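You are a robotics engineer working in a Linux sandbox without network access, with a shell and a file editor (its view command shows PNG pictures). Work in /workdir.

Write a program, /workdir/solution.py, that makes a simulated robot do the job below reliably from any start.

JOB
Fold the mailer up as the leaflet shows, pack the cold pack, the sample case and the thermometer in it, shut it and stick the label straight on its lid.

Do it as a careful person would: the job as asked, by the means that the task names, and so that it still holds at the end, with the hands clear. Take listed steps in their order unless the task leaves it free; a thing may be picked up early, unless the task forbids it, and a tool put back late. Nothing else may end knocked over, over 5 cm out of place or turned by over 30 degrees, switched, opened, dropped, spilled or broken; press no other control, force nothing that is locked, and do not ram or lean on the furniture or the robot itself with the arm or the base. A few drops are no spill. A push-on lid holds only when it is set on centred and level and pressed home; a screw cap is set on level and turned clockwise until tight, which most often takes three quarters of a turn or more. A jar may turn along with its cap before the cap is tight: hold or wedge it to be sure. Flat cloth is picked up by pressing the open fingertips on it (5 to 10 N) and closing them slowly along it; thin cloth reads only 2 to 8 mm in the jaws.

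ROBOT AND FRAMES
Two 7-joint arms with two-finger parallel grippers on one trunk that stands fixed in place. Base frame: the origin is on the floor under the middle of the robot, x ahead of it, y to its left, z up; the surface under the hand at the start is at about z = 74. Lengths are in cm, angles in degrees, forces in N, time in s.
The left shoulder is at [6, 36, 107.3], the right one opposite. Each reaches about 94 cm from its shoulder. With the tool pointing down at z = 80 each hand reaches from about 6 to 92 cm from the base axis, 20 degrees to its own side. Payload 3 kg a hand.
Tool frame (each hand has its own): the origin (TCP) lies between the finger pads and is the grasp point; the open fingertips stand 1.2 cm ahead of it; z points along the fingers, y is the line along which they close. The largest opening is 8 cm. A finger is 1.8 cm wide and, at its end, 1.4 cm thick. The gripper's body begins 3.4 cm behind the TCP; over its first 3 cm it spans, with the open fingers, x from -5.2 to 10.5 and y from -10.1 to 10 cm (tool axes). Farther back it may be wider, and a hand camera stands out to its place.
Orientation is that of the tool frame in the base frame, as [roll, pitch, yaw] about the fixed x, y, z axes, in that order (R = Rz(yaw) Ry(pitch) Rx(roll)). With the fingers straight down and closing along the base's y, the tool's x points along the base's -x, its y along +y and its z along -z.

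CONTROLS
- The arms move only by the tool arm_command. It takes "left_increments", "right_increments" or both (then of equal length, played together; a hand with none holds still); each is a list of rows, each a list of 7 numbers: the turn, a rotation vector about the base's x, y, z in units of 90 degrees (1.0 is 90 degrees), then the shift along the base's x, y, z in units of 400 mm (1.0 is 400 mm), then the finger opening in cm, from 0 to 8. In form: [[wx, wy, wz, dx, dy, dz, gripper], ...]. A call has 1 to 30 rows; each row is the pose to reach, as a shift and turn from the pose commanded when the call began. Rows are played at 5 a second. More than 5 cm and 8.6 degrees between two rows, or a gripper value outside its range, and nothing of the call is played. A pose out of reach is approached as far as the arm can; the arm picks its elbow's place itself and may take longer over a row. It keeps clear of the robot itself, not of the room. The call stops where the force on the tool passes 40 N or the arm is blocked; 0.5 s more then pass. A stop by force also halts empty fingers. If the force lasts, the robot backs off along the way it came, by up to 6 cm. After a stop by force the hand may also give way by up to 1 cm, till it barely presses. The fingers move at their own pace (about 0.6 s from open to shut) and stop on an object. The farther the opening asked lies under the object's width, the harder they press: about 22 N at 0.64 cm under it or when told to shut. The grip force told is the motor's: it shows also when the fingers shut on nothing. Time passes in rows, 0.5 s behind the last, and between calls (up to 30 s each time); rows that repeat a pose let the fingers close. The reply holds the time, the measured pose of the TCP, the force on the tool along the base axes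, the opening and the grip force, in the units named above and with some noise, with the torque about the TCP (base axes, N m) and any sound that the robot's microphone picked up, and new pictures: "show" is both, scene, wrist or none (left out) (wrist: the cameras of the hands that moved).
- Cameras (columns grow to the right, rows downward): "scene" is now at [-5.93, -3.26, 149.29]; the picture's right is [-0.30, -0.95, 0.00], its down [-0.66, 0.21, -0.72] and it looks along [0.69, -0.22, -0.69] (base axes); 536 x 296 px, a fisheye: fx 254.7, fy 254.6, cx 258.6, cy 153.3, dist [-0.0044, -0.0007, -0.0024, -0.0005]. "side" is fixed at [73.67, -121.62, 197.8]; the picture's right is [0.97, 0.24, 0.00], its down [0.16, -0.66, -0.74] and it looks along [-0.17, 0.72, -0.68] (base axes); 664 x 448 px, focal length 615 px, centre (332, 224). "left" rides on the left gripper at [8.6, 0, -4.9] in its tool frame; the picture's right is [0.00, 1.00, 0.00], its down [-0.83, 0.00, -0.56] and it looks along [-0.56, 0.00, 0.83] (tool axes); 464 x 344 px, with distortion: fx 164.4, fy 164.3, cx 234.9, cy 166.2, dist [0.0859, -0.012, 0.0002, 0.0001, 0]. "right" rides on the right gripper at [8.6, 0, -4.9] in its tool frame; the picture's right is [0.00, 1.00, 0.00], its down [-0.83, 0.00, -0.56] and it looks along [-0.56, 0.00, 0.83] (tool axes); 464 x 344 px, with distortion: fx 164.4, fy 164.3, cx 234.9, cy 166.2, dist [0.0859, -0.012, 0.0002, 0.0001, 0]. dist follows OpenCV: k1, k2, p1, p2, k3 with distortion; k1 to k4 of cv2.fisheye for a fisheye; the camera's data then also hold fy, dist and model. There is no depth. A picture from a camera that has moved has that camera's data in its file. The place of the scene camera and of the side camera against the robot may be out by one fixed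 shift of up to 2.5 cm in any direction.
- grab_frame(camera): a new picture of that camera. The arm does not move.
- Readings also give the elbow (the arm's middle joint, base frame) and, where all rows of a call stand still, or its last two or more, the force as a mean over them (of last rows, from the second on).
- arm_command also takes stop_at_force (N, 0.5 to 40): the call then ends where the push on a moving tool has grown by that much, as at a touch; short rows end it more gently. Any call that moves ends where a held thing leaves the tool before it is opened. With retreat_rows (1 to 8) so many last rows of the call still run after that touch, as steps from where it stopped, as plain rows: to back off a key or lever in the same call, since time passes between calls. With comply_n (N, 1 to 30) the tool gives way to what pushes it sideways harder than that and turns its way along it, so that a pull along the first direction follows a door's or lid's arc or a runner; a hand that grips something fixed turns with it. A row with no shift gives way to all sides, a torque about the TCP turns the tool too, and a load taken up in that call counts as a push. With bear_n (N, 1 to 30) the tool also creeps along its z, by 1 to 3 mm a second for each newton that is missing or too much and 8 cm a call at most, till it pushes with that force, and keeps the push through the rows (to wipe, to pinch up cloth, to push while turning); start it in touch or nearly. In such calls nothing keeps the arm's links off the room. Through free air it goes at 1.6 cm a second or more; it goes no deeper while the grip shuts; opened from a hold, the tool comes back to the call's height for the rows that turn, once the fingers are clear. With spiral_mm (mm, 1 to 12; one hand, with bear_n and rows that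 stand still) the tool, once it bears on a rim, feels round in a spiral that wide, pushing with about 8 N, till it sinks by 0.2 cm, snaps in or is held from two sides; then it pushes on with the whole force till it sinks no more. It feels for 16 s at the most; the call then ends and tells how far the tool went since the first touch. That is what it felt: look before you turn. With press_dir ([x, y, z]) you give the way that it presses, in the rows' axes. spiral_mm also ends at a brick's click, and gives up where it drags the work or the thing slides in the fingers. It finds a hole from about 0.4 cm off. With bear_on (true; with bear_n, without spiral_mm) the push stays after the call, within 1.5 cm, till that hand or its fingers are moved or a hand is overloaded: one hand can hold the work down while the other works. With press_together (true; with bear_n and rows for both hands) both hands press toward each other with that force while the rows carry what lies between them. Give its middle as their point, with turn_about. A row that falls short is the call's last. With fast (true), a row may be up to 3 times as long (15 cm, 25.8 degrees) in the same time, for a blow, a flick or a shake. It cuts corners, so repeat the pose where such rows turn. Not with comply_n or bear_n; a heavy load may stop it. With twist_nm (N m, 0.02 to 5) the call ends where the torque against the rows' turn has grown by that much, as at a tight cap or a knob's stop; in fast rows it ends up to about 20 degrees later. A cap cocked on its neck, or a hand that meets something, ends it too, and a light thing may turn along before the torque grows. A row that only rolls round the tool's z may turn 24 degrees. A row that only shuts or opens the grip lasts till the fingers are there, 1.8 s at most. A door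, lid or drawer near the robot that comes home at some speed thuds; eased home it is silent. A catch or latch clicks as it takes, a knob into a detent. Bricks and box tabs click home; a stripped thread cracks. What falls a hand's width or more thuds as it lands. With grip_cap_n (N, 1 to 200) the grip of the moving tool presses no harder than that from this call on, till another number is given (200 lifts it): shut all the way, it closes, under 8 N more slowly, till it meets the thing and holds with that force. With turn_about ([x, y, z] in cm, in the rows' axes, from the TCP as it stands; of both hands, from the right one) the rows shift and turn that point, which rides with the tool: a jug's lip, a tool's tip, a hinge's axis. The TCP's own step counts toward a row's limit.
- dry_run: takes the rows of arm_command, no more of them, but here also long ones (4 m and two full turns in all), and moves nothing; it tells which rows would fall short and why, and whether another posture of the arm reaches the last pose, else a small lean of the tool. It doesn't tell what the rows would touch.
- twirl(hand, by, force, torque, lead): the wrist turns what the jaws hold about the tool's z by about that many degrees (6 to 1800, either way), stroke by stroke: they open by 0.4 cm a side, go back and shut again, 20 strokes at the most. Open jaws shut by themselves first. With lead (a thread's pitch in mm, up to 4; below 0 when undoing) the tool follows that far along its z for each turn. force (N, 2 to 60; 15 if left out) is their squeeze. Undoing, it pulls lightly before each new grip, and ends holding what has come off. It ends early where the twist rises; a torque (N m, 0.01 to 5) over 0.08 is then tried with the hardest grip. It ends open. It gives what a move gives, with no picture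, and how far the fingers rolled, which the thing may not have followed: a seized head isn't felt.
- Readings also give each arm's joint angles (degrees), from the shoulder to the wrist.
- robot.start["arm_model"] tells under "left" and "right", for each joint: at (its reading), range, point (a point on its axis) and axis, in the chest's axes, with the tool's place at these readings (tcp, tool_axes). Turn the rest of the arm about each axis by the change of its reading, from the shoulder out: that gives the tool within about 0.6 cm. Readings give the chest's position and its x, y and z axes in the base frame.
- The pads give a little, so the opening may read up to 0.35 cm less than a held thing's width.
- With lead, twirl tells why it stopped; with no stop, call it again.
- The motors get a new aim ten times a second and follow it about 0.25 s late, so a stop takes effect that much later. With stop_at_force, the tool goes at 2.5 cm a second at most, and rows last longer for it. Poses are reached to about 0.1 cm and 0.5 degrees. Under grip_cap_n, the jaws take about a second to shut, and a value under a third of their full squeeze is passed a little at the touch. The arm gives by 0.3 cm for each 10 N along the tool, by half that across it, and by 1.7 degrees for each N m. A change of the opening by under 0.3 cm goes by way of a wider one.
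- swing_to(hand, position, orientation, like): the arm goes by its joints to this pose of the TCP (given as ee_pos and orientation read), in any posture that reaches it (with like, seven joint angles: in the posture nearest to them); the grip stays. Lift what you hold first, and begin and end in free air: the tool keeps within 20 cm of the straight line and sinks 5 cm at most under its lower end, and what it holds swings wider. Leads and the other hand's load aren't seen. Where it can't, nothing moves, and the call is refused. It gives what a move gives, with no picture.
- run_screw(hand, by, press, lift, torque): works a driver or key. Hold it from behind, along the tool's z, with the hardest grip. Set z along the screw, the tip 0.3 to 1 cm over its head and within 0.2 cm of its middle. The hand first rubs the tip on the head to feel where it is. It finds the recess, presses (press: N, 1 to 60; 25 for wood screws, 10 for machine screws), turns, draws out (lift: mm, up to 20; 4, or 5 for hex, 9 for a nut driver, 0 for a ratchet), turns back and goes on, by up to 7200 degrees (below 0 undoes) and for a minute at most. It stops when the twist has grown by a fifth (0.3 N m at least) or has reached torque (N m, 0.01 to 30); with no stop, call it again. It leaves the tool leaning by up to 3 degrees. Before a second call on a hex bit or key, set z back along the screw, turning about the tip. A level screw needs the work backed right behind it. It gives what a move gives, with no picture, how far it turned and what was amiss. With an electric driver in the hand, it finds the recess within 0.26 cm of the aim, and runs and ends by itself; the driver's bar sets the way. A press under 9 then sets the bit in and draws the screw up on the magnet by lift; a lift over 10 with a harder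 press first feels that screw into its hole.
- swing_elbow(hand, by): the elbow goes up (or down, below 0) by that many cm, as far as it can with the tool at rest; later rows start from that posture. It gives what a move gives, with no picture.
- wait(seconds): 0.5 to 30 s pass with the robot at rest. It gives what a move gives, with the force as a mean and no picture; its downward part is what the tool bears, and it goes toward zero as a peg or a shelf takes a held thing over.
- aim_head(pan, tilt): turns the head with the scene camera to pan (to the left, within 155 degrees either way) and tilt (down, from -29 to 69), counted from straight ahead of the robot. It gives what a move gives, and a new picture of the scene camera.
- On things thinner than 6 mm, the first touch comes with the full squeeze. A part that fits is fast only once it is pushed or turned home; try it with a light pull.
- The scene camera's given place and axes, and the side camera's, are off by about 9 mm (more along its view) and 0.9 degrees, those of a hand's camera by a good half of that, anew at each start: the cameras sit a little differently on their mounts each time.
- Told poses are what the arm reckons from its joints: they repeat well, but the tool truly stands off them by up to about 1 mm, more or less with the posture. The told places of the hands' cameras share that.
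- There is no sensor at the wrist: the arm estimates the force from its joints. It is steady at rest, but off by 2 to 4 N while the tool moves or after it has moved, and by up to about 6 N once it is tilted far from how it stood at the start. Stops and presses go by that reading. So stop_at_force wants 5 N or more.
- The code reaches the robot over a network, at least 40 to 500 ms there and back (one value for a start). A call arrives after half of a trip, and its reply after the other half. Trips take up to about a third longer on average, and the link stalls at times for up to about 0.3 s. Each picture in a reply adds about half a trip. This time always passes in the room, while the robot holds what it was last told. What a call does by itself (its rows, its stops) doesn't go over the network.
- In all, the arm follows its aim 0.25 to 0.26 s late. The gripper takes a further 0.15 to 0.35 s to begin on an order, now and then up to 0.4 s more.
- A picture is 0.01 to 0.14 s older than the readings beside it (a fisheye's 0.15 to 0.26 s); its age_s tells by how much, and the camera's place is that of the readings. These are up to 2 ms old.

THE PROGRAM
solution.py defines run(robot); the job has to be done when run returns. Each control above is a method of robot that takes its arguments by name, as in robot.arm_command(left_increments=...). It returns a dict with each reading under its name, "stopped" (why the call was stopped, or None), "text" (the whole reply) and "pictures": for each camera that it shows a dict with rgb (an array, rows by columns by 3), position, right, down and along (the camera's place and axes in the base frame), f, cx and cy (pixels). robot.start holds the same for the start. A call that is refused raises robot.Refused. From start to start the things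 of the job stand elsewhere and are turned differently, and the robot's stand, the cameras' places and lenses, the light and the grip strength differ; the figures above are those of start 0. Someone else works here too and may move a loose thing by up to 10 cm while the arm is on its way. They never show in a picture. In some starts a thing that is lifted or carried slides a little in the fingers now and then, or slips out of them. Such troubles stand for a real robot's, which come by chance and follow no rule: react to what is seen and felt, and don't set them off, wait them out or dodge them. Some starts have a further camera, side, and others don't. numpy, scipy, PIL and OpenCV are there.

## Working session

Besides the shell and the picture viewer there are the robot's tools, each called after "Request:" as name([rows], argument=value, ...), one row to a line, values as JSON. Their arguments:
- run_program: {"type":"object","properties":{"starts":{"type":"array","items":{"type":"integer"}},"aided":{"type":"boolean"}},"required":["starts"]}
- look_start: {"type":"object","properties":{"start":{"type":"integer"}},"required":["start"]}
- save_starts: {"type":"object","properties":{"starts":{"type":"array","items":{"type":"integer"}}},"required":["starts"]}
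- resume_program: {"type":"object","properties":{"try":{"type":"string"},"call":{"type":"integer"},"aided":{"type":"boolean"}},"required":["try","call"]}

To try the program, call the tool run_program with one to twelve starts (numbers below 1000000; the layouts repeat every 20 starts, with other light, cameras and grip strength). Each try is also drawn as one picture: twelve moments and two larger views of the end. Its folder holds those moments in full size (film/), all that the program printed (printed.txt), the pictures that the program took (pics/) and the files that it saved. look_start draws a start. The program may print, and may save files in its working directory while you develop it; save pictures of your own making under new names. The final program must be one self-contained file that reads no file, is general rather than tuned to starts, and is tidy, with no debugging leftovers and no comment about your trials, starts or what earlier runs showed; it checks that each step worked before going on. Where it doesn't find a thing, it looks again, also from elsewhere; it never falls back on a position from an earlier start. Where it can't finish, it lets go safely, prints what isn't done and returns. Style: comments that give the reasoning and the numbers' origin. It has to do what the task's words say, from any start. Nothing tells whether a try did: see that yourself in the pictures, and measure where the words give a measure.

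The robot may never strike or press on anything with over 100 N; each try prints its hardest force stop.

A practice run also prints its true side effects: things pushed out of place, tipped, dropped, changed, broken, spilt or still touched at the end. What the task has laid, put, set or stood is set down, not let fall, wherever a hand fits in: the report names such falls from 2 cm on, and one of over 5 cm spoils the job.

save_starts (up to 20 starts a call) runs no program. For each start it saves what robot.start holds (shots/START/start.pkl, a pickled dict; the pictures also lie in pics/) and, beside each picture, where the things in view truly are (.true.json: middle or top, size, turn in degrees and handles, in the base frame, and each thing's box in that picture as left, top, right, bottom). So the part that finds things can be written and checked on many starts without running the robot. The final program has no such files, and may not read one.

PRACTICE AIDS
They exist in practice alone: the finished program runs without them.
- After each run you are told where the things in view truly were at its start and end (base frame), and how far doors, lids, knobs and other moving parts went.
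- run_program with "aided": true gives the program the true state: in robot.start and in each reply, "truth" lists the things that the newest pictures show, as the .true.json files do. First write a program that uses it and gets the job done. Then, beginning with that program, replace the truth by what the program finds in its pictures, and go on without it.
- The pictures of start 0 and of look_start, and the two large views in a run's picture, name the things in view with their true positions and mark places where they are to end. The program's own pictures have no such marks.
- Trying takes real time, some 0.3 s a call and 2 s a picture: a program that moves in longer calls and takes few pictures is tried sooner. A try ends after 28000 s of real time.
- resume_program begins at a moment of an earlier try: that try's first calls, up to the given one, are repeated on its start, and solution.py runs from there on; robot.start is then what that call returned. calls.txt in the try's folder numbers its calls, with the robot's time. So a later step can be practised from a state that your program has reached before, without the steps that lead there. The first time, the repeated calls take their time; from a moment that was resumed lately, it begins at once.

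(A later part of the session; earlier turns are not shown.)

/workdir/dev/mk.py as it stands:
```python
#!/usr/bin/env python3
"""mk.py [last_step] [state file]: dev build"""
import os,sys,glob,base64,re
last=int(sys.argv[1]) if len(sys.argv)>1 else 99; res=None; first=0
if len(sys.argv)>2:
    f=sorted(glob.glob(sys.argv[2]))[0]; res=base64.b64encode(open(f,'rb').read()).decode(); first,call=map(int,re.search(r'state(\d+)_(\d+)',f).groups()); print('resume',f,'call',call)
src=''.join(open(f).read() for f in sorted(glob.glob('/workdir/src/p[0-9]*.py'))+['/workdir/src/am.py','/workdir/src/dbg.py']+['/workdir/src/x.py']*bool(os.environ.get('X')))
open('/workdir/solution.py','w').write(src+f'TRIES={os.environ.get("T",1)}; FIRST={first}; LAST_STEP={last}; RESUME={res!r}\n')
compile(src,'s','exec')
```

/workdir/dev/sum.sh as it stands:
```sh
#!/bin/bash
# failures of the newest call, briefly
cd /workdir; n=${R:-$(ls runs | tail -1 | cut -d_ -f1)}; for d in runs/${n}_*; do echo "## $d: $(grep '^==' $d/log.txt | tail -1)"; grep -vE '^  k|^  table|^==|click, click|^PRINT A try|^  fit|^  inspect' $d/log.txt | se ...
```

```bash
cd /workdir; T=5 dev/mk.py
```

```text
(no output)
```

Request:
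run_program(starts=[104,107,109,110,101,102,105,108], aided=true)

```text
start 104: the program ran to its end; ended at 1140 s after 626 calls; force stops 2, the hardest at 40 N; side effects: none; picture: runs/092_start104/film.png
truly, at the start (base frame, cm): mailer middle [38.1, -4.2, 74.1], turned -112.0 degrees; cold pack middle [60.7, 26.3, 74.9], turned -154.0 degrees; mailer inside top [38.5, -4.4, 74.3], turned -112.0 degrees; sample case middle [42.6, 44.2, 75.0], turned 91.0 degrees; thermometer middle [42.0, 27.4, 74.8], turned 145.0 degrees; label middle [57.4, -38.0, 81.5], turned -80.0 degrees; mailer left inner wall middle [45.9, 14.7, 74.1], turned to 0.0 degrees (shut 90.0, open 0.0); mailer lid middle [55.6, -11.4, 74.1], turned to -0.0 degrees (shut 90.0, open 0.0); mailer left wall top middle [44.6, 11.5, 74.1], turned to 0.0 degrees (shut 90.0, open 0.0); mailer tuck flap middle [64.0, -14.9, 74.1], turned to -0.0 degrees (shut 90.0, open 0.0); mailer back wall middle [47.0, -7.9, 74.1], turned to -0.0 degrees (shut 90.0, open 0.0); mailer left lid wing middle [60.1, -0.8, 74.1], turned to 0.0 degrees (shut 90.0, open 0.0); mailer left front ear middle [34.3, 11.2, 74.1], turned to -0.0 degrees (shut 90.0, open 0.0); mailer right lid wing middle [51.4, -22.2, 74.1], turned to 0.0 degrees (shut 90.0, open 0.0); mailer left outer wall middle [43.2, 8.3, 74.1], turned to 0.0 degrees (shut 90.0, open 0.0); mailer left back ear middle [51.7, 4.1, 74.1], turned to 0.0 degrees (shut 90.0, open 0.0)
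truly, at the end (base frame, cm): label middle [46.6, -0.7, 80.4], turned -88.0 degrees; label feeder middle [60.9, -37.4, 77.7], turned -80.0 degrees; mailer left wall top middle [46.7, 10.8, 80.5], turned to 84.1 degrees (shut 90.0, open 0.0); mailer right wall top middle [47.0, -9.2, 80.5], turned to 87.8 degrees (shut 90.0, open 0.0); mailer left outer wall middle [46.7, 11.2, 77.3], turned to 89.6 degrees (shut 90.0, open 0.0); mailer left inner wall middle [46.7, 10.4, 77.4], turned to 95.2 degrees (shut 90.0, open 0.0); mailer left front ear middle [42.8, 10.8, 77.4], turned to 89.5 degrees (shut 90.0, open 0.0); mailer right outer wall middle [47.0, -9.5, 77.3], turned to 89.5 degrees (shut 90.0, open 0.0); mailer right front ear middle [43.1, -9.3, 77.4], turned to 89.5 degrees (shut 90.0, open 0.0); mailer right lid wing middle [47.2, -8.3, 77.9], turned to 91.5 degrees (shut 90.0, open 0.0); mailer right inner wall middle [47.0, -8.8, 77.4], turned to 91.5 degrees (shut 90.0, open 0.0); mailer lid middle [47.1, 0.8, 80.2], turned to 93.0 degrees (shut 90.0, open 0.0); mailer back wall middle [53.3, 0.9, 77.3], turned to 89.1 degrees (shut 90.0, open 0.0); mailer tuck flap middle [40.8, 0.7, 77.2], turned to 86.3 degrees (shut 90.0, open 0.0); mailer front wall middle [40.1, 0.7, 77.3], turned to 84.4 degrees (shut 90.0, open 0.0)
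truly, parts that move: mailer left inner wall turns from 90 (shut) to 0 (open) degrees: 0 at the start, 0 to 111.1 on the way, 95.2 at the end; mailer lid turns from 90 (shut) to 0 (open) degrees: -0 at the start, -1.2 to 93 on the way, 93 at the end; mailer left wall top turns from 90 (shut) to 0 (open) degrees: 0 at the start, 0 to 99 on the way, 84.1 at the end; mailer tuck flap turns from 90 (shut) to 0 (open) degrees: -0 at the start, -0.7 to 106.4 on the way, 86.3 at the end; mailer back wall turns from 90 (shut) to 0 (open) degrees: -0 at the start, -0 to 135.8 on the way, 89.1 at the end; mailer left lid wing turns from 90 (shut) to 0 (open) degrees: 0 at the start, 0 to 168.6 on the way, 90 at the end; mailer left front ear turns from 90 (shut) to 0 (open) degrees: -0 at the start, -0 to 170.1 on the way, 89.5 at the end; mailer right lid wing turns from 90 (shut) to 0 (open) degrees: 0 at the start, 0 to 165.4 on the way, 91.5 at the end

start 107: the program ran to its end; ended at 984 s after 608 calls; force stops 4, the hardest at 40 N; side effects: none; picture: runs/092_start107/film.png
truly, at the start (base frame, cm): mailer middle [33.6, -3.4, 74.1], turned -101.0 degrees; cold pack middle [55.7, 29.5, 74.9], turned 17.0 degrees; mailer inside top [34.0, -3.5, 74.3], turned -101.0 degrees; sample case middle [29.0, 49.3, 75.0], turned -103.0 degrees; thermometer middle [27.1, 37.9, 74.8], turned 59.0 degrees; label middle [35.1, -34.9, 81.5], turned -88.0 degrees; mailer lid middle [52.2, -7.0, 74.1], turned to -0.0 degrees (shut 90.0, open 0.0); mailer tuck flap middle [61.1, -8.7, 74.1], turned to -0.0 degrees (shut 90.0, open 0.0); mailer right lid wing middle [50.2, -18.4, 74.1], turned to 0.0 degrees (shut 90.0, open 0.0); mailer back wall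 middle [43.0, -5.3, 74.1], turned to -0.0 degrees (shut 90.0, open 0.0); mailer left lid wing middle [54.5, 4.3, 74.1], turned to 0.0 degrees (shut 90.0, open 0.0); mailer right back ear middle [40.5, -17.9, 74.1], turned to 0.0 degrees (shut 90.0, open 0.0); mailer left back ear middle [45.3, 7.4, 74.1], turned to 0.0 degrees (shut 90.0, open 0.0); mailer leaflet middle [79.6, 0.0, 87.3], turned -90.0 degrees; mailer left inner wall middle [37.5, 16.6, 74.1], turned to 0.0 degrees (shut 90.0, open 0.0); mailer right outer wall middle [31.1, -16.7, 74.1], turned to 0.0 degrees (shut 90.0, open 0.0)
truly, at the end (base frame, cm): mailer middle [47.8, -3.0, 74.1], turned -90.0 degrees; cold pack middle [47.7, -7.7, 75.2], turned 91.0 degrees; mailer inside top [48.2, -3.0, 74.3], turned -90.0 degrees; sample case middle [28.5, 50.3, 75.0], turned -108.0 degrees; thermometer middle [24.0, 36.3, 74.8], turned 34.0 degrees; label middle [35.1, -34.9, 81.5], turned -88.0 degrees; mailer right lid wing middle [55.1, -14.5, 86.8], turned to 0.1 degrees (shut 90.0, open 0.0); label feeder middle [38.6, -34.8, 77.7], turned -88.0 degrees; mailer left lid wing middle [55.2, 8.6, 86.8], turned to 0.2 degrees (shut 90.0, open 0.0); mailer right wall top middle [47.8, -13.0, 80.4], turned to 90.8 degrees (shut 90.0, open 0.0); mailer tuck flap middle [55.8, -3.0, 95.7], turned to 0.0 degrees (shut 90.0, open 0.0); mailer right outer wall middle [47.8, -13.3, 77.3], turned to 89.5 degrees (shut 90.0, open 0.0); mailer right inner wall middle [47.8, -12.6, 77.3], turned to 88.6 degrees (shut 90.0, open 0.0); mailer left wall top middle [47.8, 7.1, 80.5], turned to 85.9 degrees (shut 90.0, open 0.0); mailer lid middle [55.1, -3.0, 86.7], turned to -0.3 degrees (shut 90.0, open 0.0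); mailer left inner wall middle [47.8, 6.7, 77.4], turned to 93.5 degrees (shut 90.0, open 0.0)
truly, parts that move: mailer lid turns from 90 (shut) to 0 (open) degrees: -0 at the start, -0.3 to 1.8 on the way, -0.3 at the end; mailer tuck flap turns from 90 (shut) to 0 (open) degrees: -0 at the start, -0 to 0.1 on the way, 0 at the end; mailer right lid wing turns from 90 (shut) to 0 (open) degrees: 0 at the start, 0 to 0.1 on the way, 0.1 at the end; mailer back wall turns from 90 (shut) to 0 (open) degrees: -0 at the start, -0 to 136.2 on the way, 86 at the end; mailer left lid wing turns from 90 (shut) to 0 (open) degrees: 0 at the start, 0 to 0.4 on the way, 0.2 at the end; mailer right back ear turns from 90 (shut) to 0 (open) degrees: 0 at the start, 0 to 164 on the way, 89.5 at the end; mailer left back ear turns from 90 (shut) to 0 (open) degrees: 0 at the start, 0 to 169.9 on the way, 89.5 at the end; mailer left inner wall turns from 90 (shut) to 0 (open) degrees: 0 at the start, 0 to 110.3 on the way, 93.5 at the end

start 109: the program ran to its end; ended at 972 s after 568 calls; force stops 0; side effects: none; picture: runs/092_start109/film.png
truly, at the start (base frame, cm): mailer middle [51.7, -2.7, 74.1], turned -85.0 degrees; cold pack middle [73.6, 22.5, 74.9], turned -68.0 degrees; mailer inside top [52.1, -2.6, 74.3], turned -85.0 degrees; sample case middle [61.6, 32.1, 75.0], turned -71.0 degrees; thermometer middle [43.3, 40.1, 74.8], turned -149.0 degrees; label middle [49.9, -40.9, 81.5], turned -92.0 degrees; mailer right wall top middle [53.2, -19.6, 74.1], turned to 0.0 degrees (shut 90.0, open 0.0); mailer right outer wall middle [52.9, -16.1, 74.1], turned to 0.0 degrees (shut 90.0, open 0.0); mailer right inner wall middle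 [53.5, -23.0, 74.1], turned to 0.0 degrees (shut 90.0, open 0.0); mailer right front ear middle [43.4, -16.3, 74.1], turned to -0.0 degrees (shut 90.0, open 0.0); mailer right back ear middle [62.2, -14.7, 74.1], turned to 0.0 degrees (shut 90.0, open 0.0); mailer left inner wall middle [49.9, 17.7, 74.1], turned to 0.0 degrees (shut 90.0, open 0.0); mailer left wall top middle [50.2, 14.3, 74.1], turned to 0.0 degrees (shut 90.0, open 0.0); label feeder middle [53.5, -41.1, 77.7], turned -92.0 degrees; mailer front wall middle [42.2, -3.5, 74.1], turned to 0.0 degrees (shut 90.0, open 0.0); mailer back wall middle [61.2, -1.8, 74.1], turned to -0.0 degrees (shut 90.0, open 0.0)
truly, at the end (base frame, cm): mailer middle [47.7, -3.4, 74.1], turned -89.0 degrees; cold pack middle [47.7, -8.3, 75.2], turned -89.0 degrees; mailer inside top [48.1, -3.4, 74.3], turned -89.0 degrees; sample case middle [47.7, 1.2, 75.3], turned -89.0 degrees; thermometer middle [48.3, -3.6, 75.1], turned -88.0 degrees; label middle [47.4, -5.0, 80.4], turned -88.0 degrees; label feeder middle [53.5, -41.1, 77.7], turned -92.0 degrees; mailer right wall top middle [47.9, -13.4, 80.5], turned to 87.9 degrees (shut 90.0, open 0.0); mailer right outer wall middle [47.9, -13.8, 77.3], turned to 89.5 degrees (shut 90.0, open 0.0); mailer right front ear middle [44.0, -13.5, 77.4], turned to 89.5 degrees (shut 90.0, open 0.0); mailer right lid wing middle [48.1, -12.6, 77.9], turned to 89.1 degrees (shut 90.0, open 0.0); mailer right inner wall middle [47.9, -13.1, 77.4], turned to 91.5 degrees (shut 90.0, open 0.0); mailer right back ear middle [51.5, -13.4, 77.2], turned to 89.6 degrees (shut 90.0, open 0.0); mailer left wall top middle [47.5, 6.6, 80.5], turned to 81.7 degrees (shut 90.0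, open 0.0); mailer left outer wall middle [47.5, 6.9, 77.3], turned to 89.6 degrees (shut 90.0, open 0.0); mailer left front ear middle [43.7, 6.5, 77.4], turned to 89.5 degrees (shut 90.0, open 0.0)
truly, parts that move: mailer right wall top turns from 90 (shut) to 0 (open) degrees: 0 at the start, 0 to 98.2 on the way, 87.9 at the end; mailer right outer wall turns from 90 (shut) to 0 (open) degrees: 0 at the start, -0.6 to 90.4 on the way, 89.5 at the end; mailer right inner wall turns from 90 (shut) to 0 (open) degrees: 0 at the start, 0 to 112.1 on the way, 91.5 at the end; mailer right front ear turns from 90 (shut) to 0 (open) degrees: -0 at the start, -0 to 171.9 on the way, 89.5 at the end; mailer right back ear turns from 90 (shut) to 0 (open) degrees: 0 at the start, 0 to 163.4 on the way, 89.6 at the end; mailer left inner wall turns from 90 (shut) to 0 (open) degrees: 0 at the start, 0 to 111.1 on the way, 97.6 at the end; mailer left wall top turns from 90 (shut) to 0 (open) degrees: 0 at the start, 0 to 89.5 on the way, 81.7 at the end; mailer front wall turns from 90 (shut) to 0 (open) degrees: 0 at the start, -20.1 to 121.7 on the way, 84.4 at the end

start 110: the program ran to its end; ended at 1078 s after 621 calls; force stops 1, the hardest at 41 N; side effects: none; picture: runs/092_start110/film.png
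truly, at the start (base frame, cm): mailer middle [38.2, -2.8, 74.1], turned -74.0 degrees; cold pack middle [55.1, 36.8, 74.9], turned 100.0 degrees; mailer inside top [38.6, -2.7, 74.3], turned -74.0 degrees; sample case middle [37.5, 39.7, 75.0], turned 101.0 degrees; thermometer middle [56.4, 26.3, 74.8], turned -95.0 degrees; label middle [48.1, -35.0, 81.5], turned -103.0 degrees; mailer right lid wing middle [59.7, -8.7, 74.1], turned to 0.0 degrees (shut 90.0, open 0.0); mailer right back ear middle [50.8, -12.6, 74.1], turned to 0.0 degrees (shut 90.0, open 0.0); label feeder middle [51.6, -35.8, 77.7], turned -103.0 degrees; mailer right inner wall middle [43.8, -22.4, 74.1], turned to 0.0 degrees (shut 90.0, open 0.0); mailer leaflet middle [84.9, -2.0, 87.3], turned -91.0 degrees; mailer right wall top middle [42.9, -19.1, 74.1], turned to 0.0 degrees (shut 90.0, open 0.0); mailer right outer wall middle [41.9, -15.8, 74.1], turned to 0.0 degrees (shut 90.0, open 0.0); mailer lid middle [56.4, 2.4, 74.1], turned to -0.0 degrees (shut 90.0, open 0.0); mailer tuck flap middle [65.1, 4.8, 74.1], turned to -0.0 degrees (shut 90.0, open 0.0); mailer back wall middle [47.4, -0.2, 74.1], turned to -0.0 degrees (shut 90.0, open 0.0)
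truly, at the end (base frame, cm): mailer middle [47.5, -2.9, 74.1], turned -90.0 degrees; mailer inside top [47.9, -2.9, 74.3], turned -90.0 degrees; thermometer middle [48.1, -2.8, 75.1], turned 89.0 degrees; label middle [47.4, -4.5, 80.4], turned -88.0 degrees; label feeder middle [51.6, -35.8, 77.7], turned -103.0 degrees; mailer right wall top middle [47.6, -12.9, 80.5], turned to 90.2 degrees (shut 90.0, open 0.0); mailer right outer wall middle [47.6, -13.2, 77.3], turned to 89.5 degrees (shut 90.0, open 0.0); mailer right lid wing middle [47.9, -12.1, 77.9], turned to 89.3 degrees (shut 90.0, open 0.0); mailer right front ear middle [43.8, -12.9, 77.4], turned to 89.5 degrees (shut 90.0, open 0.0); mailer right inner wall middle [47.6, -12.5, 77.3], turned to 89.2 degrees (shut 90.0, open 0.0); mailer right back ear middle [51.2, -12.9, 77.2], turned to 89.5 degrees (shut 90.0, open 0.0); mailer left wall top middle [47.5, 7.2, 80.5], turned to 85.2 degrees (shut 90.0, open 0.0); mailer left outer wall middle [47.5, 7.5, 77.3], turned to 89.6 degrees (shut 90.0, open 0.0); mailer left front ear middle [43.7, 7.1, 77.4], turned to 89.5 degrees (shut 90.0, open 0.0); mailer left lid wing middle [47.8, 6.4, 77.9], turned to 89.1 degrees (shut 90.0, open 0.0); mailer left inner wall middle [47.5, 6.8, 77.4], turned to 94.1 degrees (shut 90.0, open 0.0)
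truly, parts that move: mailer right lid wing turns from 90 (shut) to 0 (open) degrees: 0 at the start, 0 to 167.8 on the way, 89.3 at the end; mailer right back ear turns from 90 (shut) to 0 (open) degrees: 0 at the start, 0 to 163.6 on the way, 89.5 at the end; mailer right inner wall turns from 90 (shut) to 0 (open) degrees: 0 at the start, 0 to 109 on the way, 89.2 at the end; mailer right wall top turns from 90 (shut) to 0 (open) degrees: 0 at the start, -0.1 to 98.7 on the way, 90.2 at the end; mailer right outer wall turns from 90 (shut) to 0 (open) degrees: 0 at the start, -0.8 to 90.5 on the way, 89.5 at the end; mailer lid turns from 90 (shut) to 0 (open) degrees: -0 at the start, -1.4 to 93.6 on the way, 93.6 at the end; mailer tuck flap turns from 90 (shut) to 0 (open) degrees: -0 at the start, -0 to 107.4 on the way, 85.6 at the end; mailer back wall turns from 90 (shut) to 0 (open) degrees: -0 at the start, -0 to 136.3 on the way, 88.5 at the end

start 101: the program ran to its end; ended at 1012 s after 598 calls; force stops 0; side effects: none; picture: runs/092_start101/film.png
truly, at the start (base frame, cm): mailer middle [39.5, -2.0, 74.1], turned -118.0 degrees; cold pack middle [60.0, 33.9, 74.9], turned 33.0 degrees; mailer inside top [39.8, -2.2, 74.3], turned -118.0 degrees; sample case middle [40.0, 28.3, 75.0], turned -10.0 degrees; thermometer middle [44.4, 43.6, 74.8], turned 95.0 degrees; label middle [51.1, -34.4, 81.5], turned -114.0 degrees; mailer back wall middle [47.9, -6.5, 74.1], turned to -0.0 degrees (shut 90.0, open 0.0); mailer right outer wall middle [33.1, -13.9, 74.1], turned to 0.0 degrees (shut 90.0, open 0.0); mailer front wall middle [31.1, 2.5, 74.1], turned to 0.0 degrees (shut 90.0, open 0.0); mailer right back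 ear middle [41.7, -17.8, 74.1], turned to 0.0 degrees (shut 90.0, open 0.0); mailer right wall top middle [31.4, -17.0, 74.1], turned to 0.0 degrees (shut 90.0, open 0.0); mailer left outer wall middle [45.9, 9.9, 74.1], turned to 0.0 degrees (shut 90.0, open 0.0); mailer right front ear middle [25.1, -8.9, 74.1], turned to -0.0 degrees (shut 90.0, open 0.0); mailer left back ear middle [53.9, 4.9, 74.1], turned to 0.0 degrees (shut 90.0, open 0.0); mailer left inner wall middle [49.2, 16.0, 74.1], turned to 0.0 degrees (shut 90.0, open 0.0); mailer lid middle [56.2, -11.0, 74.1], turned to -0.0 degrees (shut 90.0, open 0.0)
truly, at the end (base frame, cm): mailer middle [47.8, -3.4, 74.1], turned -90.0 degrees; cold pack middle [48.5, -8.2, 75.2], turned 90.0 degrees; mailer inside top [48.2, -3.4, 74.3], turned -90.0 degrees; sample case middle [48.0, 1.2, 75.3], turned -91.0 degrees; thermometer middle [48.1, -3.5, 75.1], turned -91.0 degrees; label middle [47.4, -5.0, 80.4], turned -89.0 degrees; label feeder middle [54.3, -35.8, 77.7], turned -114.0 degrees; mailer right wall top middle [47.8, -13.5, 80.5], turned to 88.2 degrees (shut 90.0, open 0.0); mailer right outer wall middle [47.8, -13.8, 77.3], turned to 89.5 degrees (shut 90.0, open 0.0); mailer right lid wing middle [48.1, -12.7, 77.9], turned to 89.5 degrees (shut 90.0, open 0.0); mailer right front ear middle [44.0, -13.5, 77.4], turned to 89.6 degrees (shut 90.0, open 0.0); mailer right inner wall middle [47.8, -13.1, 77.4], turned to 91.2 degrees (shut 90.0, open 0.0); mailer right back ear middle [51.4, -13.4, 77.2], turned to 89.6 degrees (shut 90.0, open 0.0); mailer left wall top middle [47.8, 6.6, 80.5], turned to 86.3 degrees (shut 90.0, open 0.0); mailer left outer wall middle [47.8, 6.9, 77.3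], turned to 89.6 degrees (shut 90.0, open 0.0); mailer left front ear middle [43.9, 6.6, 77.4], turned to 89.5 degrees (shut 90.0, open 0.0)
truly, parts that move: mailer back wall turns from 90 (shut) to 0 (open) degrees: -0 at the start, -0 to 136.1 on the way, 88.9 at the end; mailer right outer wall turns from 90 (shut) to 0 (open) degrees: 0 at the start, -0.6 to 90.6 on the way, 89.5 at the end; mailer front wall turns from 90 (shut) to 0 (open) degrees: 0 at the start, -20.8 to 121.2 on the way, 84.4 at the end; mailer right back ear turns from 90 (shut) to 0 (open) degrees: 0 at the start, 0 to 163.7 on the way, 89.6 at the end; mailer right wall top turns from 90 (shut) to 0 (open) degrees: 0 at the start, 0 to 98 on the way, 88.2 at the end; mailer left outer wall turns from 90 (shut) to 0 (open) degrees: 0 at the start, -0.6 to 93.7 on the way, 89.6 at the end; mailer right front ear turns from 90 (shut) to 0 (open) degrees: -0 at the start, -0 to 172 on the way, 89.6 at the end; mailer left back ear turns from 90 (shut) to 0 (open) degrees: 0 at the start, 0 to 169.1 on the way, 89.6 at the end

start 102: the program ran to its end; ended at 1180 s after 616 calls; force stops 0; side effects: none; picture: runs/092_start102/film.png
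truly, at the start (base frame, cm): mailer middle [52.9, -2.3, 74.1], turned -90.0 degrees; cold pack middle [56.8, 33.9, 74.9], turned 95.0 degrees; mailer inside top [53.3, -2.3, 74.3], turned -90.0 degrees; sample case middle [69.3, 25.7, 75.0], turned -29.0 degrees; thermometer middle [67.8, 41.1, 74.8], turned 145.0 degrees; label middle [60.2, -29.9, 81.5], turned -124.0 degrees; mailer right back ear middle [62.2, -15.3, 74.1], turned to 0.0 degrees (shut 90.0, open 0.0); mailer right lid wing middle [71.9, -14.0, 74.1], turned to 0.0 degrees (shut 90.0, open 0.0); label feeder middle [63.1, -31.9, 77.7], turned -124.0 degrees; mailer right outer wall middle [52.8, -15.8, 74.1], turned to 0.0 degrees (shut 90.0, open 0.0); mailer right wall top middle [52.8, -19.3, 74.1], turned to 0.0 degrees (shut 90.0, open 0.0); mailer right inner wall middle [52.7, -22.8, 74.1], turned to 0.0 degrees (shut 90.0, open 0.0); mailer back wall middle [62.4, -2.4, 74.1], turned to -0.0 degrees (shut 90.0, open 0.0); mailer lid middle [71.8, -2.5, 74.1], turned to -0.0 degrees (shut 90.0, open 0.0); mailer left inner wall middle [53.0, 18.1, 74.1], turned to 0.0 degrees (shut 90.0, open 0.0); mailer tuck flap middle [80.9, -2.5, 74.1], turned to -0.0 degrees (shut 90.0, open 0.0)
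truly, at the end (base frame, cm): mailer middle [47.8, -3.0, 74.1], turned -90.0 degrees; cold pack middle [48.1, -7.9, 75.2], turned 90.0 degrees; mailer inside top [48.2, -3.0, 74.3], turned -90.0 degrees; label middle [47.3, -4.5, 80.4], turned -88.0 degrees; mailer right wall top middle [47.8, -13.1, 80.5], turned to 88.2 degrees (shut 90.0, open 0.0); label feeder middle [63.1, -31.9, 77.7], turned -125.0 degrees; mailer right outer wall middle [47.8, -13.4, 77.3], turned to 89.5 degrees (shut 90.0, open 0.0); mailer right lid wing middle [48.1, -12.3, 77.9], turned to 89.1 degrees (shut 90.0, open 0.0); mailer right front ear middle [44.0, -13.0, 77.4], turned to 89.6 degrees (shut 90.0, open 0.0); mailer right inner wall middle [47.8, -12.7, 77.4], turned to 91.1 degrees (shut 90.0, open 0.0); mailer right back ear middle [51.4, -13.0, 77.2], turned to 89.6 degrees (shut 90.0, open 0.0); mailer left wall top middle [47.8, 7.0, 80.5], turned to 85.9 degrees (shut 90.0, open 0.0); mailer left outer wall middle [47.8, 7.3, 77.3], turned to 89.6 degrees (shut 90.0, open 0.0); mailer left front ear middle [44.0, 7.0, 77.4], turned to 89.5 degrees (shut 90.0, open 0.0); mailer left lid wing middle [48.1, 6.2, 77.9], turned to 90.0 degrees (shut 90.0, open 0.0); mailer left inner wall middle [47.8, 6.6, 77.4], turned to 93.4 degrees (shut 90.0, open 0.0)
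truly, parts that move: mailer right back ear turns from 90 (shut) to 0 (open) degrees: 0 at the start, 0 to 163.2 on the way, 89.6 at the end; mailer right lid wing turns from 90 (shut) to 0 (open) degrees: 0 at the start, 0 to 166.8 on the way, 89.1 at the end; mailer right outer wall turns from 90 (shut) to 0 (open) degrees: 0 at the start, -5 to 90.7 on the way, 89.5 at the end; mailer right wall top turns from 90 (shut) to 0 (open) degrees: 0 at the start, -0.4 to 97.5 on the way, 88.2 at the end; mailer right inner wall turns from 90 (shut) to 0 (open) degrees: 0 at the start, -0.4 to 109.4 on the way, 91.1 at the end; mailer back wall turns from 90 (shut) to 0 (open) degrees: -0 at the start, -0 to 136.1 on the way, 88.7 at the end; mailer lid turns from 90 (shut) to 0 (open) degrees: -0 at the start, -1.4 to 93.4 on the way, 93.4 at the end; mailer left inner wall turns from 90 (shut) to 0 (open) degrees: 0 at the start, 0 to 110.2 on the way, 93.4 at the end

start 105: the program ran to its end; ended at 887 s after 520 calls; force stops 6, the hardest at 40 N; side effects: none; picture: runs/092_start105/film.png
truly, at the start (base frame, cm): mailer middle [37.0, -1.4, 74.1], turned -85.0 degrees; cold pack middle [48.1, 35.5, 74.9], turned -144.0 degrees; mailer inside top [37.4, -1.4, 74.3], turned -85.0 degrees; sample case middle [34.5, 32.2, 75.0], turned -101.0 degrees; thermometer middle [57.7, 28.6, 74.8], turned -161.0 degrees; label middle [60.8, -24.7, 81.5], turned -81.0 degrees; mailer back wall middle [46.5, -0.6, 74.1], turned to -0.0 degrees (shut 90.0, open 0.0); mailer right back ear middle [47.4, -13.5, 74.1], turned to 0.0 degrees (shut 90.0, open 0.0); mailer lid middle [55.8, 0.1, 74.1], turned to -0.0 degrees (shut 90.0, open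 0.0); mailer right lid wing middle [56.9, -11.4, 74.1], turned to 0.0 degrees (shut 90.0, open 0.0); mailer right outer wall middle [38.0, -14.9, 74.1], turned to 0.0 degrees (shut 90.0, open 0.0); mailer right wall top middle [38.3, -18.3, 74.1], turned to 0.0 degrees (shut 90.0, open 0.0); mailer left back ear middle [45.3, 12.2, 74.1], turned to 0.0 degrees (shut 90.0, open 0.0); mailer tuck flap middle [64.8, 0.8, 74.1], turned to -0.0 degrees (shut 90.0, open 0.0); mailer left lid wing middle [55.0, 11.6, 74.1], turned to 0.0 degrees (shut 90.0, open 0.0); mailer right inner wall middle [38.6, -21.8, 74.1], turned to 0.0 degrees (shut 90.0, open 0.0)
truly, at the end (base frame, cm): mailer middle [47.8, -2.0, 74.1], turned -90.0 degrees; cold pack middle [48.2, 35.7, 74.9], turned -144.0 degrees; mailer inside top [48.2, -2.0, 74.3], turned -90.0 degrees; sample case middle [39.9, 31.1, 75.0], turned -88.0 degrees; thermometer middle [61.1, 37.7, 74.8], turned -162.0 degrees; label middle [60.8, -24.7, 81.5], turned -81.0 degrees; mailer right lid wing middle [55.1, -13.5, 86.8], turned to 0.1 degrees (shut 90.0, open 0.0); mailer left lid wing middle [55.1, 9.6, 86.8], turned to 0.2 degrees (shut 90.0, open 0.0); mailer right wall top middle [47.8, -12.0, 80.5], turned to 89.3 degrees (shut 90.0, open 0.0); mailer tuck flap middle [55.8, -2.0, 95.7], turned to 0.0 degrees (shut 90.0, open 0.0); label feeder middle [64.3, -24.2, 77.7], turned -81.0 degrees; mailer right outer wall middle [47.8, -12.4, 77.3], turned to 89.5 degrees (shut 90.0, open 0.0); mailer left wall top middle [47.8, 8.0, 80.5], turned to 85.9 degrees (shut 90.0, open 0.0); mailer right inner wall middle [47.8, -11.6, 77.4], turned to 90.1 degrees (shut 90.0, open 0.0); mailer left outer wall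 middle [47.8, 8.4, 77.3], turned to 89.5 degrees (shut 90.0, open 0.0); mailer lid middle [55.1, -2.0, 86.7], turned to -0.3 degrees (shut 90.0, open 0.0)
truly, parts that move: mailer back wall turns from 90 (shut) to 0 (open) degrees: -0 at the start, -0 to 136.4 on the way, 86 at the end; mailer right back ear turns from 90 (shut) to 0 (open) degrees: 0 at the start, 0 to 163.8 on the way, 89.5 at the end; mailer lid turns from 90 (shut) to 0 (open) degrees: -0 at the start, -0.3 to 2 on the way, -0.3 at the end; mailer right lid wing turns from 90 (shut) to 0 (open) degrees: 0 at the start, 0 to 0.1 on the way, 0.1 at the end; mailer right outer wall turns from 90 (shut) to 0 (open) degrees: 0 at the start, -3.3 to 90.5 on the way, 89.5 at the end; mailer right wall top turns from 90 (shut) to 0 (open) degrees: 0 at the start, -0.3 to 98.6 on the way, 89.3 at the end; mailer left back ear turns from 90 (shut) to 0 (open) degrees: 0 at the start, 0 to 169.6 on the way, 89.5 at the end; mailer tuck flap turns from 90 (shut) to 0 (open) degrees: -0 at the start, -0 to 0.1 on the way, 0 at the end

start 108: the program ran to its end; ended at 1156 s after 661 calls; force stops 0; side effects: none; picture: runs/092_start108/film.png
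truly, at the start (base frame, cm): mailer middle [37.8, -4.3, 74.1], turned -78.0 degrees; cold pack middle [33.5, 32.3, 74.9], turned 127.0 degrees; mailer inside top [38.2, -4.2, 74.3], turned -78.0 degrees; sample case middle [51.3, 37.5, 75.0], turned -67.0 degrees; thermometer middle [43.9, 47.2, 74.8], turned -26.0 degrees; label middle [60.2, -28.3, 81.5], turned -61.0 degrees; label feeder middle [63.3, -26.6, 77.7], turned -61.0 degrees; mailer right lid wing middle [58.9, -11.7, 74.1], turned to 0.0 degrees (shut 90.0, open 0.0); mailer right back ear middle [49.7, -15.0, 74.1], turned to 0.0 degrees (shut 90.0, open 0.0); mailer lid middle [56.4, -0.4, 74.1], turned to -0.0 degrees (shut 90.0, open 0.0); mailer back wall middle [47.2, -2.3, 74.1], turned to -0.0 degrees (shut 90.0, open 0.0); mailer right outer wall middle [40.6, -17.5, 74.1], turned to 0.0 degrees (shut 90.0, open 0.0); mailer tuck flap middle [65.2, 1.5, 74.1], turned to -0.0 degrees (shut 90.0, open 0.0); mailer right wall top middle [41.3, -20.9, 74.1], turned to 0.0 degrees (shut 90.0, open 0.0); mailer right inner wall middle [42.1, -24.3, 74.1], turned to 0.0 degrees (shut 90.0, open 0.0); mailer leaflet middle [85.2, 1.9, 87.3], turned -90.0 degrees
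truly, at the end (base frame, cm): mailer middle [47.7, -3.3, 74.1], turned -90.0 degrees; cold pack middle [48.0, -8.2, 75.2], turned -90.0 degrees; sample case middle [47.6, 1.5, 75.3], turned -90.0 degrees; thermometer middle [47.6, -3.2, 75.1], turned -90.0 degrees; label middle [47.7, -4.9, 80.4], turned -89.0 degrees; mailer right wall top middle [47.8, -13.3, 80.5], turned to 88.4 degrees (shut 90.0, open 0.0); label feeder middle [63.3, -26.6, 77.7], turned -61.0 degrees; mailer right outer wall middle [47.8, -13.6, 77.3], turned to 89.5 degrees (shut 90.0, open 0.0); mailer right lid wing middle [48.0, -12.5, 77.9], turned to 89.3 degrees (shut 90.0, open 0.0); mailer right front ear middle [43.9, -13.3, 77.4], turned to 89.6 degrees (shut 90.0, open 0.0); mailer right inner wall middle [47.8, -12.9, 77.4], turned to 90.9 degrees (shut 90.0, open 0.0); mailer left wall top middle [47.6, 6.8, 80.5], turned to 83.3 degrees (shut 90.0, open 0.0); mailer left outer wall middle [47.6, 7.1, 77.3], turned to 89.6 degrees (shut 90.0, open 0.0); mailer left front ear middle [43.8, 6.7, 77.4], turned to 89.5 degrees (shut 90.0, open 0.0); mailer left inner wall middle [47.6, 6.4, 77.4], turned to 96.0 degrees (shut 90.0, open 0.0); mailer lid middle [48.0, -3.3, 80.2], turned to 93.2 degrees (shut 90.0, open 0.0)
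truly, parts that move: mailer right lid wing turns from 90 (shut) to 0 (open) degrees: 0 at the start, 0 to 166.5 on the way, 89.3 at the end; mailer right back ear turns from 90 (shut) to 0 (open) degrees: 0 at the start, 0 to 163.9 on the way, 89.6 at the end; mailer lid turns from 90 (shut) to 0 (open) degrees: -0 at the start, -1.4 to 93.2 on the way, 93.2 at the end; mailer back wall turns from 90 (shut) to 0 (open) degrees: -0 at the start, -0 to 136.2 on the way, 89 at the end; mailer right outer wall turns from 90 (shut) to 0 (open) degrees: 0 at the start, -1 to 90.5 on the way, 89.5 at the end; mailer tuck flap turns from 90 (shut) to 0 (open) degrees: -0 at the start, -0.4 to 106.5 on the way, 86.1 at the end; mailer right wall top turns from 90 (shut) to 0 (open) degrees: 0 at the start, 0 to 98.6 on the way, 88.4 at the end; mailer right inner wall turns from 90 (shut) to 0 (open) degrees: 0 at the start, 0 to 112.5 on the way, 90.9 at the end
```

```bash
cd /workdir; H=10 W=170 dev/sum.sh
```

```text
## runs/092_start101: == 20 take the hands away call 594 t=1006
   TEXT 333 lock_side:1552 roll_flap:1453 stopped in row 3 (right hand): the held thing left the tool
## runs/092_start102: == 20 take the hands away call 612 t=1173
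## runs/092_start104: == 20 take the hands away call 622 t=1134
   TEXT 124 fold_back_wall:1380 stopped in row 2 (right hand): the force on the tool passed its limit at 40 N 
FAIL Failed('the arm stopped: stopped in row 2 (right hand): the force on the tool passed its limit at 40 N ') fold_back_wall:1380
  truth FW=81 [42.2, -2.9, 74.2] -90.0
   TEXT 288 roll_flap:1454 seat_tabs:1492 stopped in row 4 (left hand): the held thing left the tool
   TEXT 563 lay_label:1923 peel_label:1877 stopped in row 3 (right hand): the force on the tool passed its limit at 40 N 
FAIL Failed('the arm stopped: stopped in row 3 (right hand): the force on the tool passed its limit at 40 N ') lay_label:1923 peel_label:1877
  truth BW=89 FW=84 LBE=90 LFE=90 LIW=95 LLW=90 LOW=90 LWT=84 L=91 RBE=90 RFE=90 RIW=92 RLW=92 ROW=90 RWT=88 TF=88 [46.9, 0.8, 74.1] -89.0
## runs/092_start105: == 11 pack the cold pack call 499 t=859
   TEXT 103 lift_front_wall:1352 stopped in row 2 (left hand): the force on the tool passed its limit at 40 N 
   TEXT 288 roll_flap:1454 seat_tabs:1492 stopped in row 4 (left hand): the held thing left the tool
   TEXT 375 lock_side:1552 roll_flap:1453 stopped in row 7 (right hand): the held thing left the tool
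   TEXT 419 pack:1745 pick:1664 stopped in row 5 (left hand): the force on the tool passed its limit at 40 N 
FAIL Failed('the arm stopped: stopped in row 5 (left hand): the force on the tool passed its limit at 40 N ') pack:1745 pick:1664
  truth BW=86 FW=88 LBE=90 LFE=90 LIW=93 LOW=90 LWT=86 RBE=90 RFE=90 RIW=90 ROW=90 RWT=89 [47.8, -2.0, 74.1] -90.0
   TEXT 441 pack:1745 pick:1664 stopped in row 5 (left hand): the force on the tool passed its limit at 40 N 
FAIL Failed('the arm stopped: stopped in row 5 (left hand): the force on the tool passed its limit at 40 N ') pack:1745 pick:1664
  truth BW=86 FW=88 LBE=90 LFE=90 LIW=93 LOW=90 LWT=86 RBE=90 RFE=90 RIW=90 ROW=90 RWT=89 [47.8, -2.0, 74.1] -90.0
   TEXT 463 pack:1745 pick:1664 stopped in row 5 (left hand): the force on the tool passed its limit at 40 N 
## runs/092_start107: == 12 pack the sample case call 572 t=932
   TEXT 84 lift_front_wall:1352 stopped in row 2 (left hand): the force on the tool passed its limit at 40 N 
   TEXT 253 roll_flap:1454 seat_tabs:1494 stopped in row 3 (left hand): the held thing left the tool
   TEXT 398 pack:1748 leave_table:1636 stopped in row 3 (left hand): the held thing left the tool
FAIL Failed('the cold pack is not in the fingers') pack:1750 feel_item:1675
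  truth BW=86 FW=88 LBE=90 LFE=90 LIW=94 LOW=90 LWT=86 RBE=90 RFE=90 RIW=89 ROW=90 RWT=91 [47.8, -3.0, 74.1] -90.0
   TEXT 463 pick:1660 draw_out:1649 stopped in row 2 (left hand): the force on the tool passed its limit at 40 N 
FAIL Failed('the arm stopped: stopped in row 2 (left hand): the force on the tool passed its limit at 40 N ') pack:1745 pick:1660 draw_out:1649 press:715 shift:662
  truth BW=86 FW=88 LBE=90 LFE=90 LIW=94 LOW=90 LWT=86 RBE=90 RFE=90 RIW=89 ROW=90 RWT=91 [47.8, -3.0, 74.1] -90.0
   TEXT 482  stopped (left hand): the force on the tool passed its limit at 40 N 
   TEXT 485 pack:1744 find_item:958 stopped (left hand): the force on the tool passed its limit at 40 N 
## runs/092_start108: == 20 take the hands away call 657 t=1151
   TEXT 444 pack:1748 leave_table:1636 stopped in row 3 (left hand): the held thing left the tool
FAIL Failed('the sample case is not in the fingers') pack:1750 feel_item:1675
  truth BW=86 FW=87 LBE=90 LFE=90 LIW=95 LOW=90 LWT=84 RBE=90 RFE=90 RIW=90 ROW=90 RWT=90 [47.8, -3.2, 74.1] -90.0
## runs/092_start109: == 20 take the hands away call 564 t=966
## runs/092_start110: == 20 take the hands away call 617 t=1072
   TEXT 371 lock_side:1552 roll_flap:1465 stopped in row 8 (right hand): the force on the tool passed its limit at 41 N 
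05:34:54
```

```bash
cd /workdir; ls; ls runs | tail -12; wc -l src/*.py; cat dev/fin.sh; md5sum solution.py solution_091.py
```

```text
dev
pics
runs
shots
solution.py
solution_091.py
src
src_080
src_081
src_086
src_091
start0
091_start112
091_start114
091_start116
091_start119
092_start101
092_start102
092_start104
092_start105
092_start107
092_start108
092_start109
092_start110
     1 src/am.py
   103 src/dbg.py
   116 src/p0_geo.py
    86 src/p1_model.py
   197 src/p2_vision.py
   369 src/p3_rig.py
   268 src/p4_scene.py
   124 src/p5_poses.py
   396 src/p6_fold.py
   402 src/p7_pack.py
    77 src/p8_run.py
    19 src/x.py
    35 src/x1.py
  2193 total
#!/bin/bash
cd /workdir/src; cat p[0-8]*.py > ../solution.py; python3 -c "compile(open('/workdir/solution.py').read(),'s','exec')" && md5sum ../solution.py
853df140cbbec735edd678a2f607460d  solution.py
02358fc0c45425e1258487c913cb95b7  solution_091.py
```

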